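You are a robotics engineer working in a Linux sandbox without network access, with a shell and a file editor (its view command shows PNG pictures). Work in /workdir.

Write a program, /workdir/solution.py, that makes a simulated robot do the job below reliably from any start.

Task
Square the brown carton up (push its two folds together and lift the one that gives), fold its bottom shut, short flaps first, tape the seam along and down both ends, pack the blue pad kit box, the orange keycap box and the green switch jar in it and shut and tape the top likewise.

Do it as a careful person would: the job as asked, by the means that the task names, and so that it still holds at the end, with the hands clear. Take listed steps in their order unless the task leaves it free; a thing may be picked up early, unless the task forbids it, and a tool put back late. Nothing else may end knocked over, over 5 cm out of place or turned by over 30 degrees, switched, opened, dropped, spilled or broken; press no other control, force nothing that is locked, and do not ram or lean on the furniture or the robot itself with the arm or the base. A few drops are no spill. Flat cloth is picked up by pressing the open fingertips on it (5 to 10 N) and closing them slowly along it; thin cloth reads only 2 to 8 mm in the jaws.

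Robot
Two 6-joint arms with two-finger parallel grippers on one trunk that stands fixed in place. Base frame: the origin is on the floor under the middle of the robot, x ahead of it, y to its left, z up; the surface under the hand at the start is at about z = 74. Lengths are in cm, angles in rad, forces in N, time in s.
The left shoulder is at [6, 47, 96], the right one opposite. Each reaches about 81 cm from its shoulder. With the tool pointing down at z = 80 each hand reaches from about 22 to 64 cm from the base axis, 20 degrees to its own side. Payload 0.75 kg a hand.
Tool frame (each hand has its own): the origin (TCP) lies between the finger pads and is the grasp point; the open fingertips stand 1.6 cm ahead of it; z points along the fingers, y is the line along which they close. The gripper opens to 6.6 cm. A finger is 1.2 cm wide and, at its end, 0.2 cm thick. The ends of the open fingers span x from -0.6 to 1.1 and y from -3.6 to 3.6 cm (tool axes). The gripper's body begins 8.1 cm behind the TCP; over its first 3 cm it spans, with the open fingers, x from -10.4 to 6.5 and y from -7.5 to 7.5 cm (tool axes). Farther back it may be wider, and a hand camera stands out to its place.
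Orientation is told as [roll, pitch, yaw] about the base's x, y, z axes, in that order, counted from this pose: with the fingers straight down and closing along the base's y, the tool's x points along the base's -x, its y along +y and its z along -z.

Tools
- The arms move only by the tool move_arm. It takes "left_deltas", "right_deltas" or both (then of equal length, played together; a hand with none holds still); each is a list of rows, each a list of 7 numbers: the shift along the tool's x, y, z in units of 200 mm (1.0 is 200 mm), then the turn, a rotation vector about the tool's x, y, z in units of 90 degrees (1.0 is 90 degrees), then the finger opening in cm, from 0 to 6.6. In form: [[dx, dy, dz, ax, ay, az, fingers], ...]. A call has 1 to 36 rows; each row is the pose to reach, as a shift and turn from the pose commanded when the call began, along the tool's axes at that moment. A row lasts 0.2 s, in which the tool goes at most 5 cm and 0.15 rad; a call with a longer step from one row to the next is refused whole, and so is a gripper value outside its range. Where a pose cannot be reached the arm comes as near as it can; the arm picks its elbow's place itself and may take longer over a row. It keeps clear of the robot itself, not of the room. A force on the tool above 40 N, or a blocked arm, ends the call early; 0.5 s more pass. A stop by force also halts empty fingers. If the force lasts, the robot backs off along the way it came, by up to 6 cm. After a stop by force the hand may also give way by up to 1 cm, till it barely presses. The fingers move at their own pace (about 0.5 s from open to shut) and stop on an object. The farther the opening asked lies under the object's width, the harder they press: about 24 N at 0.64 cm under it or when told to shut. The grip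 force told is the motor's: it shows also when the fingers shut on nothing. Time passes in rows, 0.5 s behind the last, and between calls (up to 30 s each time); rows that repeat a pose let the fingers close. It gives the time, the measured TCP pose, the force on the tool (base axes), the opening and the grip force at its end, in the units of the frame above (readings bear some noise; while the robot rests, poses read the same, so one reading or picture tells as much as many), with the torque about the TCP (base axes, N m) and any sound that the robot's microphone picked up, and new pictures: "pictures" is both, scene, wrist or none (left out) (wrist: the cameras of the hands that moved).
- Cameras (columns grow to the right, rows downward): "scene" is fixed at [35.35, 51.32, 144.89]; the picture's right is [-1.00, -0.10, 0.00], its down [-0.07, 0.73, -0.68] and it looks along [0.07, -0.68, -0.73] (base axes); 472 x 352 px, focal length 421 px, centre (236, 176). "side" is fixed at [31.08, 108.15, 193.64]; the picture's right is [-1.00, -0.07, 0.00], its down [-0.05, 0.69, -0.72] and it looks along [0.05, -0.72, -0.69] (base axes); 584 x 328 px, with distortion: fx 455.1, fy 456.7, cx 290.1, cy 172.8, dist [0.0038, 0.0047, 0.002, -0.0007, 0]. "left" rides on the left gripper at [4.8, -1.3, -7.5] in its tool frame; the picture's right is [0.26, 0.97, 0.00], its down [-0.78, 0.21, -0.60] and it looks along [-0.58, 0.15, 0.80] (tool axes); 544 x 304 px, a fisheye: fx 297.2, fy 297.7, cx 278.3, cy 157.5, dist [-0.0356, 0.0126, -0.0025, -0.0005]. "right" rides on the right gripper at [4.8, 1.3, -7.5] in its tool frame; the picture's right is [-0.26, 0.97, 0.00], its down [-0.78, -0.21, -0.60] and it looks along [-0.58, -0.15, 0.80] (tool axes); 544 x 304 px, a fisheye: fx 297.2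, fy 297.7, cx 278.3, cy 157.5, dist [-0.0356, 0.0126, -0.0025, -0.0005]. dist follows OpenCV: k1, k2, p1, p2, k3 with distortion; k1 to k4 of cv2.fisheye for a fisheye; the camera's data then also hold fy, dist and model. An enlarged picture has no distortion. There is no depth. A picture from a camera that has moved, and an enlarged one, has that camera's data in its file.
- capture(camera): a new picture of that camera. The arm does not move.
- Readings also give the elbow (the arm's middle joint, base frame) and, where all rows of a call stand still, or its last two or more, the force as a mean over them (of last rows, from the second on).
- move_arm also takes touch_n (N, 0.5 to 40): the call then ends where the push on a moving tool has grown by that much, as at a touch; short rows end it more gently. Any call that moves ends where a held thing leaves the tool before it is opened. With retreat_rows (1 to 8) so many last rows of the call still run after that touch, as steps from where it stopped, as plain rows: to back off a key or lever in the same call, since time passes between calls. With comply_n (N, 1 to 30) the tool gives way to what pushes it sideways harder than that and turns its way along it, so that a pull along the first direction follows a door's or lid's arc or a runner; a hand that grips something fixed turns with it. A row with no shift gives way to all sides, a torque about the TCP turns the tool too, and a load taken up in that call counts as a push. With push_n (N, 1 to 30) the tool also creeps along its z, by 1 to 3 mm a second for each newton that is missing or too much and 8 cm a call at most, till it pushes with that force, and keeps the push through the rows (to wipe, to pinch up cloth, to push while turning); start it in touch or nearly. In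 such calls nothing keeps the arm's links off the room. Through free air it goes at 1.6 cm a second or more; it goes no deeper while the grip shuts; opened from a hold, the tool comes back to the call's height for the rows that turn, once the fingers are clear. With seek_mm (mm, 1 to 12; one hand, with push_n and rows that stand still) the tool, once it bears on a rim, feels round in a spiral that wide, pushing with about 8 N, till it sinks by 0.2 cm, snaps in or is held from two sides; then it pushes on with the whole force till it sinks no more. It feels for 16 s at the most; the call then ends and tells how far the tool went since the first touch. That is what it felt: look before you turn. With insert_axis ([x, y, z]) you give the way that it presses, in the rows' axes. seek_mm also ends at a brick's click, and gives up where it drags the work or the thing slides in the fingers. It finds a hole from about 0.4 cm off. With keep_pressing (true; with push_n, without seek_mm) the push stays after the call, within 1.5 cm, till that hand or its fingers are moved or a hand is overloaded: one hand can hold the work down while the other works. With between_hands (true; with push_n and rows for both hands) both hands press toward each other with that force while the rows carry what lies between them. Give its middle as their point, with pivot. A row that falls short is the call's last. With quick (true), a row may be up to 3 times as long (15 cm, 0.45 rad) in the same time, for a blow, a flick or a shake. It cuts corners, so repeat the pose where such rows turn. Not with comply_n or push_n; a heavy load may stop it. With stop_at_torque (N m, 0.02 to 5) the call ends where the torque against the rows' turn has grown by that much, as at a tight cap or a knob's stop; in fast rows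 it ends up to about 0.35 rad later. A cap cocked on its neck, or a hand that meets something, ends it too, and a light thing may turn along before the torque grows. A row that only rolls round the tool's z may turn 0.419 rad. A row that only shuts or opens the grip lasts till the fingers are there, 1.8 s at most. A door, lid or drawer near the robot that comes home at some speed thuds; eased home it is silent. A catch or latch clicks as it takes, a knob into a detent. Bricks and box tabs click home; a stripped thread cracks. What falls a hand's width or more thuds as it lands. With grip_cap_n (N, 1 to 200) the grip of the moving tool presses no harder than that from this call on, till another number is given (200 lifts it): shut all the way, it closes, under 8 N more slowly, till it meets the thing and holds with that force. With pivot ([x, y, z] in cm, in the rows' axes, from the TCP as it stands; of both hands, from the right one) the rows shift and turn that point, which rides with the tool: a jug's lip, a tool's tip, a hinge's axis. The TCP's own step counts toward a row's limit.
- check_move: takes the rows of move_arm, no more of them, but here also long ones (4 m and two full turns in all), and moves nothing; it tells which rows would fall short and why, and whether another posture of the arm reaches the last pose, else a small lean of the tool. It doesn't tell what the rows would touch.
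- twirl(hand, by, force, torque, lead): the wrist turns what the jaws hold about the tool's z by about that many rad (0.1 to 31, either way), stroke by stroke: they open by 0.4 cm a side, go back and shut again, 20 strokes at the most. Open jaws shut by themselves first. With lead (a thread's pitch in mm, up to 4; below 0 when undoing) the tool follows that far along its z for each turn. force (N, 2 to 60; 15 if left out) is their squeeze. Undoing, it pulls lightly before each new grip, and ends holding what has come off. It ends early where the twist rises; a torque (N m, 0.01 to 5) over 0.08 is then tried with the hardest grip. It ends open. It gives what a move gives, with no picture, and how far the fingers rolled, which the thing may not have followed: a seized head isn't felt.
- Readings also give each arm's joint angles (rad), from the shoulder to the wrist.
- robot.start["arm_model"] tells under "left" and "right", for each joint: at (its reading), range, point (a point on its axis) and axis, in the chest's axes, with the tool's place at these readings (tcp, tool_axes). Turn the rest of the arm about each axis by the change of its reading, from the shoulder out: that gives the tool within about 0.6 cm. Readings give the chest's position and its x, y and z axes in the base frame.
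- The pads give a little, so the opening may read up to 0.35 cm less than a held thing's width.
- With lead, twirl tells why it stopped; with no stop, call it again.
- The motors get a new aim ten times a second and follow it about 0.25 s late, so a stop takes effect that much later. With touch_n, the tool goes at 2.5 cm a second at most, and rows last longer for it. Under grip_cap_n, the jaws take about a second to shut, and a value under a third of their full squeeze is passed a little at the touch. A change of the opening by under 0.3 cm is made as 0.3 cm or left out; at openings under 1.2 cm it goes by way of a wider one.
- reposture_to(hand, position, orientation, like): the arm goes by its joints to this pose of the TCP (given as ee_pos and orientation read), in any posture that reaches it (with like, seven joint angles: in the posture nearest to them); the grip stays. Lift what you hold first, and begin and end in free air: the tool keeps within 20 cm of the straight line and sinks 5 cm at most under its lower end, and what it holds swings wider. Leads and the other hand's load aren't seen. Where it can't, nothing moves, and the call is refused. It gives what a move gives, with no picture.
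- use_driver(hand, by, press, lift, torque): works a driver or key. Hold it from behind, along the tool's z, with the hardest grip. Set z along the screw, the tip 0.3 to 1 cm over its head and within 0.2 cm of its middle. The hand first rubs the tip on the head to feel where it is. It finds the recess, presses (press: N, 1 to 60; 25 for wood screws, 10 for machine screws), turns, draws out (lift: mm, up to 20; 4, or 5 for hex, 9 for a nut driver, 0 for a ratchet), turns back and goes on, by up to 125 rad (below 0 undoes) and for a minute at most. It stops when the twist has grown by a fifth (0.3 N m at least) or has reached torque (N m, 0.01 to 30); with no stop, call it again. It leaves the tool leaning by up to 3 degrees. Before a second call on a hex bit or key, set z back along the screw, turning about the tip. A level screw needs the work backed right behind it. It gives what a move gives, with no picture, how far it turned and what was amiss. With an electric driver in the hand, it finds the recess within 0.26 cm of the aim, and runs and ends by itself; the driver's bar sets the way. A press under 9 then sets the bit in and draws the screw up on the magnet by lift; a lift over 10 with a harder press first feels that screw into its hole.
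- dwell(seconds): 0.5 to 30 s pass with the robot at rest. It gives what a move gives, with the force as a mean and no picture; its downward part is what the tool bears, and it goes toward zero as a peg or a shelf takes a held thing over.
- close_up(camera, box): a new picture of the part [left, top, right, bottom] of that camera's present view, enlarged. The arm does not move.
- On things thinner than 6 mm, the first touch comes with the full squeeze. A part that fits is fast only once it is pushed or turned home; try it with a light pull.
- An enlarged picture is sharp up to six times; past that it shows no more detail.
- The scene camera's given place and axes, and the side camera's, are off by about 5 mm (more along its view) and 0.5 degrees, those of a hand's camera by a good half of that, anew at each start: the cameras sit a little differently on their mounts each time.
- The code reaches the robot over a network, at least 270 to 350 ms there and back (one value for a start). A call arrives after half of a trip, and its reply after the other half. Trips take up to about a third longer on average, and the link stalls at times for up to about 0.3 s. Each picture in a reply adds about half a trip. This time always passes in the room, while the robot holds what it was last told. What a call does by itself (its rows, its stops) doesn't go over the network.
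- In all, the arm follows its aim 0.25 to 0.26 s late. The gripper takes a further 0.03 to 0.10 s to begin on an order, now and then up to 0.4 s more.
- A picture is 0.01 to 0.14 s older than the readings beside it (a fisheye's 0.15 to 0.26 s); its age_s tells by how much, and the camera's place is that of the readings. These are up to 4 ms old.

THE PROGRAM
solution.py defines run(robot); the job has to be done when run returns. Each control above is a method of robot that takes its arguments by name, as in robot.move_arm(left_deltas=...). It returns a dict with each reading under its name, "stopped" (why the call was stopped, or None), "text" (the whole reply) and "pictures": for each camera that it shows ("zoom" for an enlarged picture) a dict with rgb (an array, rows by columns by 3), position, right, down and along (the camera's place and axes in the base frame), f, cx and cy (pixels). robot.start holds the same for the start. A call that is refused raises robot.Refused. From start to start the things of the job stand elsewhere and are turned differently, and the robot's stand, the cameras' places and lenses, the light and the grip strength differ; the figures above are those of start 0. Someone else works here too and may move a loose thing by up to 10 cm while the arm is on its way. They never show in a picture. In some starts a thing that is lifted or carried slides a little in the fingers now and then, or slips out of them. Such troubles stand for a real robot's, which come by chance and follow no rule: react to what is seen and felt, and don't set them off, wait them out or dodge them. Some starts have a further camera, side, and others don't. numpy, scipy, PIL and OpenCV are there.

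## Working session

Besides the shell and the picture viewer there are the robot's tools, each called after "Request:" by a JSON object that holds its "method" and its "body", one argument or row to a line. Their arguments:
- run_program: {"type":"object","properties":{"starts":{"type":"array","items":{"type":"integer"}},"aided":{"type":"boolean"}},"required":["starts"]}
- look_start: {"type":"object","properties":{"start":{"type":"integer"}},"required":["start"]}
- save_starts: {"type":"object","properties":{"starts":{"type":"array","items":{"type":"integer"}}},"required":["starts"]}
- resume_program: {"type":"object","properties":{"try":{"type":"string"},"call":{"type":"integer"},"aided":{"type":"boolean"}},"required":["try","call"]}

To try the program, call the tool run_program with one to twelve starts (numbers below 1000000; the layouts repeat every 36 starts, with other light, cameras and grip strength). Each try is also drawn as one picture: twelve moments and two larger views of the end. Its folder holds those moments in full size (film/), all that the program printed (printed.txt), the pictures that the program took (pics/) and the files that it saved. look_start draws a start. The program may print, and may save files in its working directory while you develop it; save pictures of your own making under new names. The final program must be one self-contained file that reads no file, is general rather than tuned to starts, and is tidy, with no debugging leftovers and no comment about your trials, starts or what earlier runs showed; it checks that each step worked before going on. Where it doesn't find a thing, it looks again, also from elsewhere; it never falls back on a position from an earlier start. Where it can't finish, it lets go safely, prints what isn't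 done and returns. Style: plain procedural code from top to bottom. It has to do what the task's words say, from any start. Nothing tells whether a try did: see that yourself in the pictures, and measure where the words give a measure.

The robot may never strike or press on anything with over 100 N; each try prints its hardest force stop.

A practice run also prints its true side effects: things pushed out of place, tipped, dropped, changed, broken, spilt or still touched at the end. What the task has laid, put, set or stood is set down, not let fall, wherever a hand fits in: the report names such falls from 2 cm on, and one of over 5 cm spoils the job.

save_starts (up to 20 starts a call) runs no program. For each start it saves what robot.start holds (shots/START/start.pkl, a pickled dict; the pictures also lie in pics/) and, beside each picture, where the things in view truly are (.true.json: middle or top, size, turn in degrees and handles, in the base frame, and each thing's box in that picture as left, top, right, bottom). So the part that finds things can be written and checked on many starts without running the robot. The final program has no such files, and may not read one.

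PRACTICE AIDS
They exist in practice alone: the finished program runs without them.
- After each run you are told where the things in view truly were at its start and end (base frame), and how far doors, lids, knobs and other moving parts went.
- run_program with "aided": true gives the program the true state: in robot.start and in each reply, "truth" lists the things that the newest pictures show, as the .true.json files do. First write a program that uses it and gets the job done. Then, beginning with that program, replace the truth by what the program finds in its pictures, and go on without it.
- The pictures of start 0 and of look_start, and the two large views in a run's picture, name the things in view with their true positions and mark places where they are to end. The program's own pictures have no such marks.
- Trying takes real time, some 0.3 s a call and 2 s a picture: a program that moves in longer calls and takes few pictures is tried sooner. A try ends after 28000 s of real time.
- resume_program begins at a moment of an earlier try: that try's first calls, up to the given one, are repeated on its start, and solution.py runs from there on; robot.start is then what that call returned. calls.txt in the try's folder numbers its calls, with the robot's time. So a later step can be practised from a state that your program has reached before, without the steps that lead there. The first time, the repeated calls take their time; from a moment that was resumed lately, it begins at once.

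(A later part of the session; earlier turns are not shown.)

```bash
cd /workdir; cat src/devhead.py src/b_truth.py src/d_main.py build.py lg.sh
```

```text
import os, glob, pickle
from PIL import Image
np.set_printoptions(precision=1, suppress=True, linewidth=200)
DEV = {'n': 0, 'log': None, 'cam': {}, 'warn': set()}
def log(*a):
    if DEV['log'] is None: DEV['log'] = open('log.txt', 'w')
    print(*a, file=DEV['log'], flush=True)
def save(pic, name):
    DEV['n'] += 1
    Image.fromarray(pic['rgb']).save(f"s{DEV['n']:02d}_{str(name).replace(' ','_')}.png")
def zoom(name, p, half=25, cam='side'):
    rb = S['robot']
    if cam not in DEV['cam']: DEV['cam'][cam] = rb.capture(camera=cam)['pictures'][cam]
    c = DEV['cam'][cam]; d = np.asarray(p, float) - c['position']; z = d @ c['along']
    u = np.array([c['cx'] + c['f'] * (d @ c['right']) / z, c['cy'] + c['f'] * (d @ c['down']) / z]); H, W = c['rgb'].shape[:2]
    h = min(half * c['f'] / z, H / 2); w = h * W / H
    u[0] = np.clip(u[0], w, W - w); u[1] = np.clip(u[1], h, H - h)
    save(rb.close_up(camera=cam, box=[int(u[0] - w), int(u[1] - h), int(u[0] + w), int(u[1] + h)])['pictures']['zoom'], name)
def shot(name, cam):
    r = S['robot'].capture(camera=cam); save(r['pictures'][cam], name); return r
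def st(name='', hands=HANDS):
    r = S['reply']
    for h in hands:
        p, R = pose(h)
        log(f"  {name} {h[0]} p={p} err={p - S['aim'][h][0]} F={np.round(r[h + '_ft_force'])} o={r[h + '_opening']} g={r[h + '_grasp_force']}")
class Spy:
    def __init__(s, rb): s.rb = rb; s.start = rb.start; s.Refused = rb.Refused; s.n = 0
    def __getattr__(s, name):
        f = getattr(s.rb, name)
        def g(**k):
            s.n += 1
            r = f(**k)
            for l in (r.get('text') or '').split('\n'):
                if 'out of reach' in l or 'heard' in l or 'left the' in l: log('  TEXT', s.n, l[:160])
            if r.get('stopped'): log('  STOPPED', s.n, r['stopped'][:110])
            return r
        return g
def mark(name):
    os.makedirs('state', exist_ok=True)
    pickle.dump({k: v for k, v in S.items() if k != 'robot'} | {'reply': {a: b for a, b in S['reply'].items() if a != 'pictures'}}, open(f"state/{S['robot'].n}.pkl", 'wb'))
    log(f"== {name} call {S['robot'].n} t={S['reply']['clock']:.0f}")
def start(robot, run=None, call=0):
    rb = Spy(robot)
    if run is None: begin(rb)
    else:
        S.update(pickle.load(open(glob.glob(f'/workdir/runs/{run}*/state/{call}.pkl')[0], 'rb'))); S['robot'] = rb; rb.n = call
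    return rb
HULL = np.array([(x, y, z) for x in (-6, -11.3) for y in (-2.2, 2.2) for z in (-9.5, -13.8)] + [(x, y, z) for x in (-2, 2) for y in (-7.5, 7.5) for z in (-8.1, -11.3)]
    + [(6.3, y, z) for y in (-2, 2) for z in (-7.3, -9.4)] + [(0, 0, 1.6)] + [(x, y, z) for x in (-2.3, 2.3) for y in (-2.3, 2.3) for z in (-15, -22)])
def platform(h, p, r):
    P = p + HULL @ r.T
    return np.maximum(P[:, 0] - 20.5, P[:, 2] - 84).min()
_lead = lead
def lead(h, p, r):
    q, d = joints(h, p, r), stretch(h, p, r)
    bad = [i for i in range(6) if q[i] < LOW[i] + .05 or q[i] > HIGH[i] - .05] + (['far'] if d > 59.3 else [])
    bad += ['body'] if platform(h, p, r) < 0 else []
    key = (h, tuple(bad), S['robot'].n)
    if bad and key not in DEV['warn']: DEV['warn'].add(key); log('  LIMIT', S['robot'].n, h, bad, p, np.round(q, 2).tolist(), round(d, 1))
    return _lead(h, p, r)


# ---------------------------------------------------------------- truth stubs (dev)
def things(cams=('side', 'scene')):
    T = {}
    for cam in cams:
        try:
            r = S['robot'].capture(camera=cam)
        except Exception:
            continue
        T.update({t['name']: t for t in r.get('truth') or []})
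    S.setdefault('T', {}).update(T)
    return T


def box_truth(T):
    g = lambda n: T.get('brown carton ' + n)
    us = [s * vec(*g(n)['axis']) for n, s in (('front bottom flap', -1), ('front top flap', 1), ('back bottom flap', 1), ('back top flap', -1)) if g(n)]
    ws = [-vec(*g(n)['axis']) for n in ('left wall', 'back wall', 'right wall') if g(n)]
    u = unit(np.sum(us, 0)); w = unit(ws[0]); n = np.cross(u, w); th = shear(T)
    side = 15 * cos(th) * u + 15 * sin(th) * n
    if 'brown carton' in T: c = vec(*T['brown carton']['centre']) + 0.175 * n + side / 2
    elif g('back wall'): c = vec(*g('back wall')['centre']) - 0.175 * n - side / 2
    elif g('left wall'): c = vec(*g('left wall')['centre']) + 11.175 * u
    else: c = vec(*g('right wall')['centre']) - 11.175 * u
    return c, u, n, w


def shear(T):
    for k, f in (('left wall', 0), ('right wall', 0), ('back wall', 180)):
        if 'brown carton ' + k in T: return abs(f - T['brown carton ' + k]['now'])


def note(name, pic=None, half=22):
    T = things(); s = f"{name}: t={S['reply']['clock']:.0f} "
    try:
        c, u, n, w = box_truth(T); s += f"c={c} az={heading(u):.0f} w={w} "
    except Exception: c = vec(36, -5, 85)
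    for k, t in sorted(T.items()):
        if 'now' in t and ('flap' in k and abs(t['now']) > 2 or 'left wall' in k):
            x = k.split()[2:]; s += f"{x[0][:2]}{x[1][0].upper()}={t['now']:.0f} "
    log(s)
    if pic: zoom(name, c + 3 * UP if pic is True else pic, half, 'side')


def find_flat():
    return find_tube()[:2]


def find_tube():
    for cams in (('side', 'scene'), ('side', 'scene', 'left', 'right')):
        try:
            T = things(cams); c, u, n, w = box_truth(T); th = shear(T)
            return at(c, TABLE) - 7.5 * cos(th) * u, unit(at(u, 0)), th
        except Exception as e: log('truth?', e)


def find_standing(near):
    c, u, n, w = box_truth(things())
    return at(c, TABLE), way(heading(near) + wrap(heading(u) - heading(near), 180))


def find_item(name):
    t = things(('side', 'scene', 'left')).get(name) or S['T'][name]
    return at(t['centre'], TABLE), way(t['yaw'])


def find_gun():
    t = things(('right', 'side', 'scene')).get('red tape gun') or S['T'].get('red tape gun')
    for p in ((30, -42, 108), (28, -55, 108), (36, -50, 108), (42, -45, 108)):
        if t is None:
            travel(right=(vec(*p), DOWN_AXES, OPEN))
            t = things(('right',)).get('red tape gun')
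    t = t or S['T']['red tape gun']
    return at(t['centre'], TABLE), way(t['yaw'])


def need(ok, what):
    if not ok:
        raise Failed(what)


def flaps(*names):
    T = things(); end = 'bottom' if box_truth(T)[3][2] < 0 else 'top'
    return [T[k]['now'] for k in (f'brown carton {n} {end} flap' for n in names) if k in T] or [90]


def run(robot):
    robot = start(robot)
    try:
        job()
    except Failed as e:
        log('FAILED', e)


EDGES = [23,28,18,18,28,18,28,18,18,23,23,19,23,23,28,23,23,23,28,33,19,18,23,26,18,28,18,23,23,18,28,18,18,18,23,23]


def job():
    S['edge'] = S.get('edge') or EDGES[int(os.getcwd().split('start')[-1]) % 36]
    rest(*HANDS)
    c, u = find_flat()
    gun, nose = find_gun()
    log('flat', c, heading(u), 'gun', gun, heading(nose), {n: (find_item(n)[0], round(heading(find_item(n)[1]))) for n in ITEMS})
    goal = squaring_place(gun, nose)
    clear_room(c, u, goal)
    mark('cleared')
    for _ in range(3):
        if np.linalg.norm(c - goal) < 1.5 and abs(heading(u) + 90) < 4:
            break
        drag(c, u, goal)
        c, u = find_flat()
        log('dragged', c, round(heading(u)), goal)
    mark('dragged')
    for k, fork in enumerate((1.0, 0.8, 1.25, 1.0)):
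        c, u, angle = find_tube()
        if angle > 80:
            break
        square(c, u, angle, fork)
        note('squared', True); mark('squared')
    rest('left')
    need(80 < find_tube()[2] < 105, 'square')
    stand_up(*find_tube())
    note('standing', True); mark('standing')
    need(box_truth(things())[3][2] < -0.99, 'stand')
    close_end(work_place('bottom'), 165, 15, 0)
    flip(*find_standing(work_place('bottom')[1]))
    note('flipped', True); mark('flipped')
    need(box_truth(things())[3][2] > 0.99, 'flip')
    rest(*HANDS)
    spread_longs(*find_standing(work_place('top')[1]), work_place('top')[2])
    note('spread'); mark('spread')
    rest('right')
    for name in ITEMS:
        pack(name, *find_standing(work_place('top')[1]))
    note('packed', True, 14); mark('packed')
    close_end(work_place('top'), 140, 70, -30)
import sys
parts=sys.argv[1:] or ['a_motion','devhead','b_truth','c_job','d_main']
open('/workdir/solution.py','w').write(''.join(open(f'/workdir/src/{p}.py').read() for p in parts))
#!/bin/bash
# usage: lg.sh RUN [from-pattern] [grep -v pattern]
cd /workdir; for d in runs/$1*; do echo "#### $d"; sed -n "/${2:-.}/,\$p" $d/log.txt | grep -vE "${3:-^aside|took|^flat}" | sed -E "s/(ba|fr|le|ri)[BT]=-?[01] //g; s/ +/ /g; s/\[ /[/g" | cut -c1-170; done
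```

```bash
cd /workdir; ls runs/059*/ | head -40; cat mont.py; cat dry.py; python3 mont.py 2 1.5 start0/pics/000_left.png start0/pics/000_right.png $(ls runs/059*/s*hover*.png | head -2)
```

```text
calls.txt
film
film.png
log.txt
pics
printed.txt
s01_first.png
s02_longs.png
s03_hold.png
s04_gunup.png
s05_hover.png
s06_hover.png
s07_wall.png
s08_on.png
s09_mid.png
s10_end.png
s11_tilt.png
s12_near.png
s13_off.png
s14_closed.png
solution.py
state
import sys
from PIL import Image, ImageDraw
def mont(files,out='v/m.png',cols=3,scale=1.0):
    ims=[Image.open(f).convert('RGB') for f in files]
    if scale!=1: ims=[i.resize((int(i.size[0]*scale),int(i.size[1]*scale)),Image.LANCZOS) for i in ims]
    W=max(i.size[0] for i in ims);H=max(i.size[1] for i in ims)
    cols=min(cols,len(ims))
    M=Image.new('RGB',(W*cols,H*((len(ims)+cols-1)//cols)))
    for k,i in enumerate(ims):
        ImageDraw.Draw(i).text((2,2),files[k].split('/')[-1][:-4],fill=(0,255,255))
        M.paste(i,((k%cols)*W,(k//cols)*H))
    M.save(out)
if __name__=='__main__':
    mont(sys.argv[3:],cols=int(sys.argv[1]),scale=float(sys.argv[2]))
import sys,os,json,glob; sys.path.insert(0,'/workdir'); os.chdir('/tmp')
import solution as M
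from solution import *
DEV['log']=sys.stdout
n=int(sys.argv[1]) if len(sys.argv)>1 else 6
T={t['name']:t for f in glob.glob(f'/workdir/shots/{n}/pics/*.true.json') for t in json.load(open(f))['things']}
class Fake:
    Refused=Exception
    start=pickle.load(open(f'/workdir/shots/{n}/start.pkl','rb'))
    def __getattr__(s,name):
        def f(**k):
            r=dict(S['reply']); r['stopped']=None; r['text']=''; r['truth']=[]
            for h in S['aim']:
                p,R=S['aim'][h]; r[h+'_ee_pos']=list(p); r[h+'_orientation']=list(Rot.from_matrix(R@DOWN_AXES.T).as_euler('xyz'))
            return r
        return f
for k in ('st','zoom','shot','gun_note','bear_down','sight_gun'): setattr(M,k,lambda *a,**k:True)
M.note=lambda n,*a: None
ST={}
l0=M.lead
def lead(h,p,r):
    ST.setdefault(h,[]).append(np.r_[joints(h,p,r),stretch(h,p,r)]); return l0(h,p,r)
M.lead=lead
def mark(n):
    print('--',n,*[f"| {h[0]} d{a[:,6].max():.1f} q3 {abs(a[:,3]).max():.2f} q4 {a[:,4].min():.2f}..{a[:,4].max():.2f} q5 {abs(a[:,5]).max():.2f}" for h,a in ((h,np.array(v)) for h,v in sorted(ST.items()))]); ST.clear()
M.mark=mark
t0=M.take_item
def take_item(n,pitches=(16,)):
    o=t0(n,pitches); S['held']=n,o; return o
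M.take_item=take_item
f0=M.fingers
def fingers(g,hands,**k):
    f0(g,hands,**k)
    if g>0 and 'held' in S:
        n,(p,al,tcp,r)=S.pop('held'); p1,r1=S['aim']['left']; m=r1@r.T
        T[n]['centre']=p1+m@(p-tcp); T[n]['yaw']=heading(m@al)
M.fingers=fingers
M.things=lambda *a:{}
M.need=lambda *a:None
M.flaps=lambda *a:[95]
M.box_truth=lambda T:[UP]*4
t=T['brown carton']; flat=[at(t['centre'],74),way(t['yaw'])]
M.find_flat=lambda: tuple(flat)
d0=M.drag
def drag(c,u,g): d0(c,u,g); flat[:]=g,way(-90)
M.drag=drag
TH=[2,38,90,90,90,90,90]
M.find_tube=lambda:(*flat,TH.pop(0))
S['T']=T
S['edge']=EDGES[n]
M.find_standing=lambda f:work_place('bottom' if f@work_place('bottom')[1]>0.99999 else 'top')[:2]
M.find_item=lambda n:(at(T[n]['centre'],74),way(T[n]['yaw']))
g=T.get('red tape gun') or dict(centre=[t['centre'][0]+2,t['centre'][1]-37,0],yaw=-10)
M.find_gun=lambda:(at(g['centre'],74),way(g['yaw']))
if __name__=='__main__': M.run(Fake())
```

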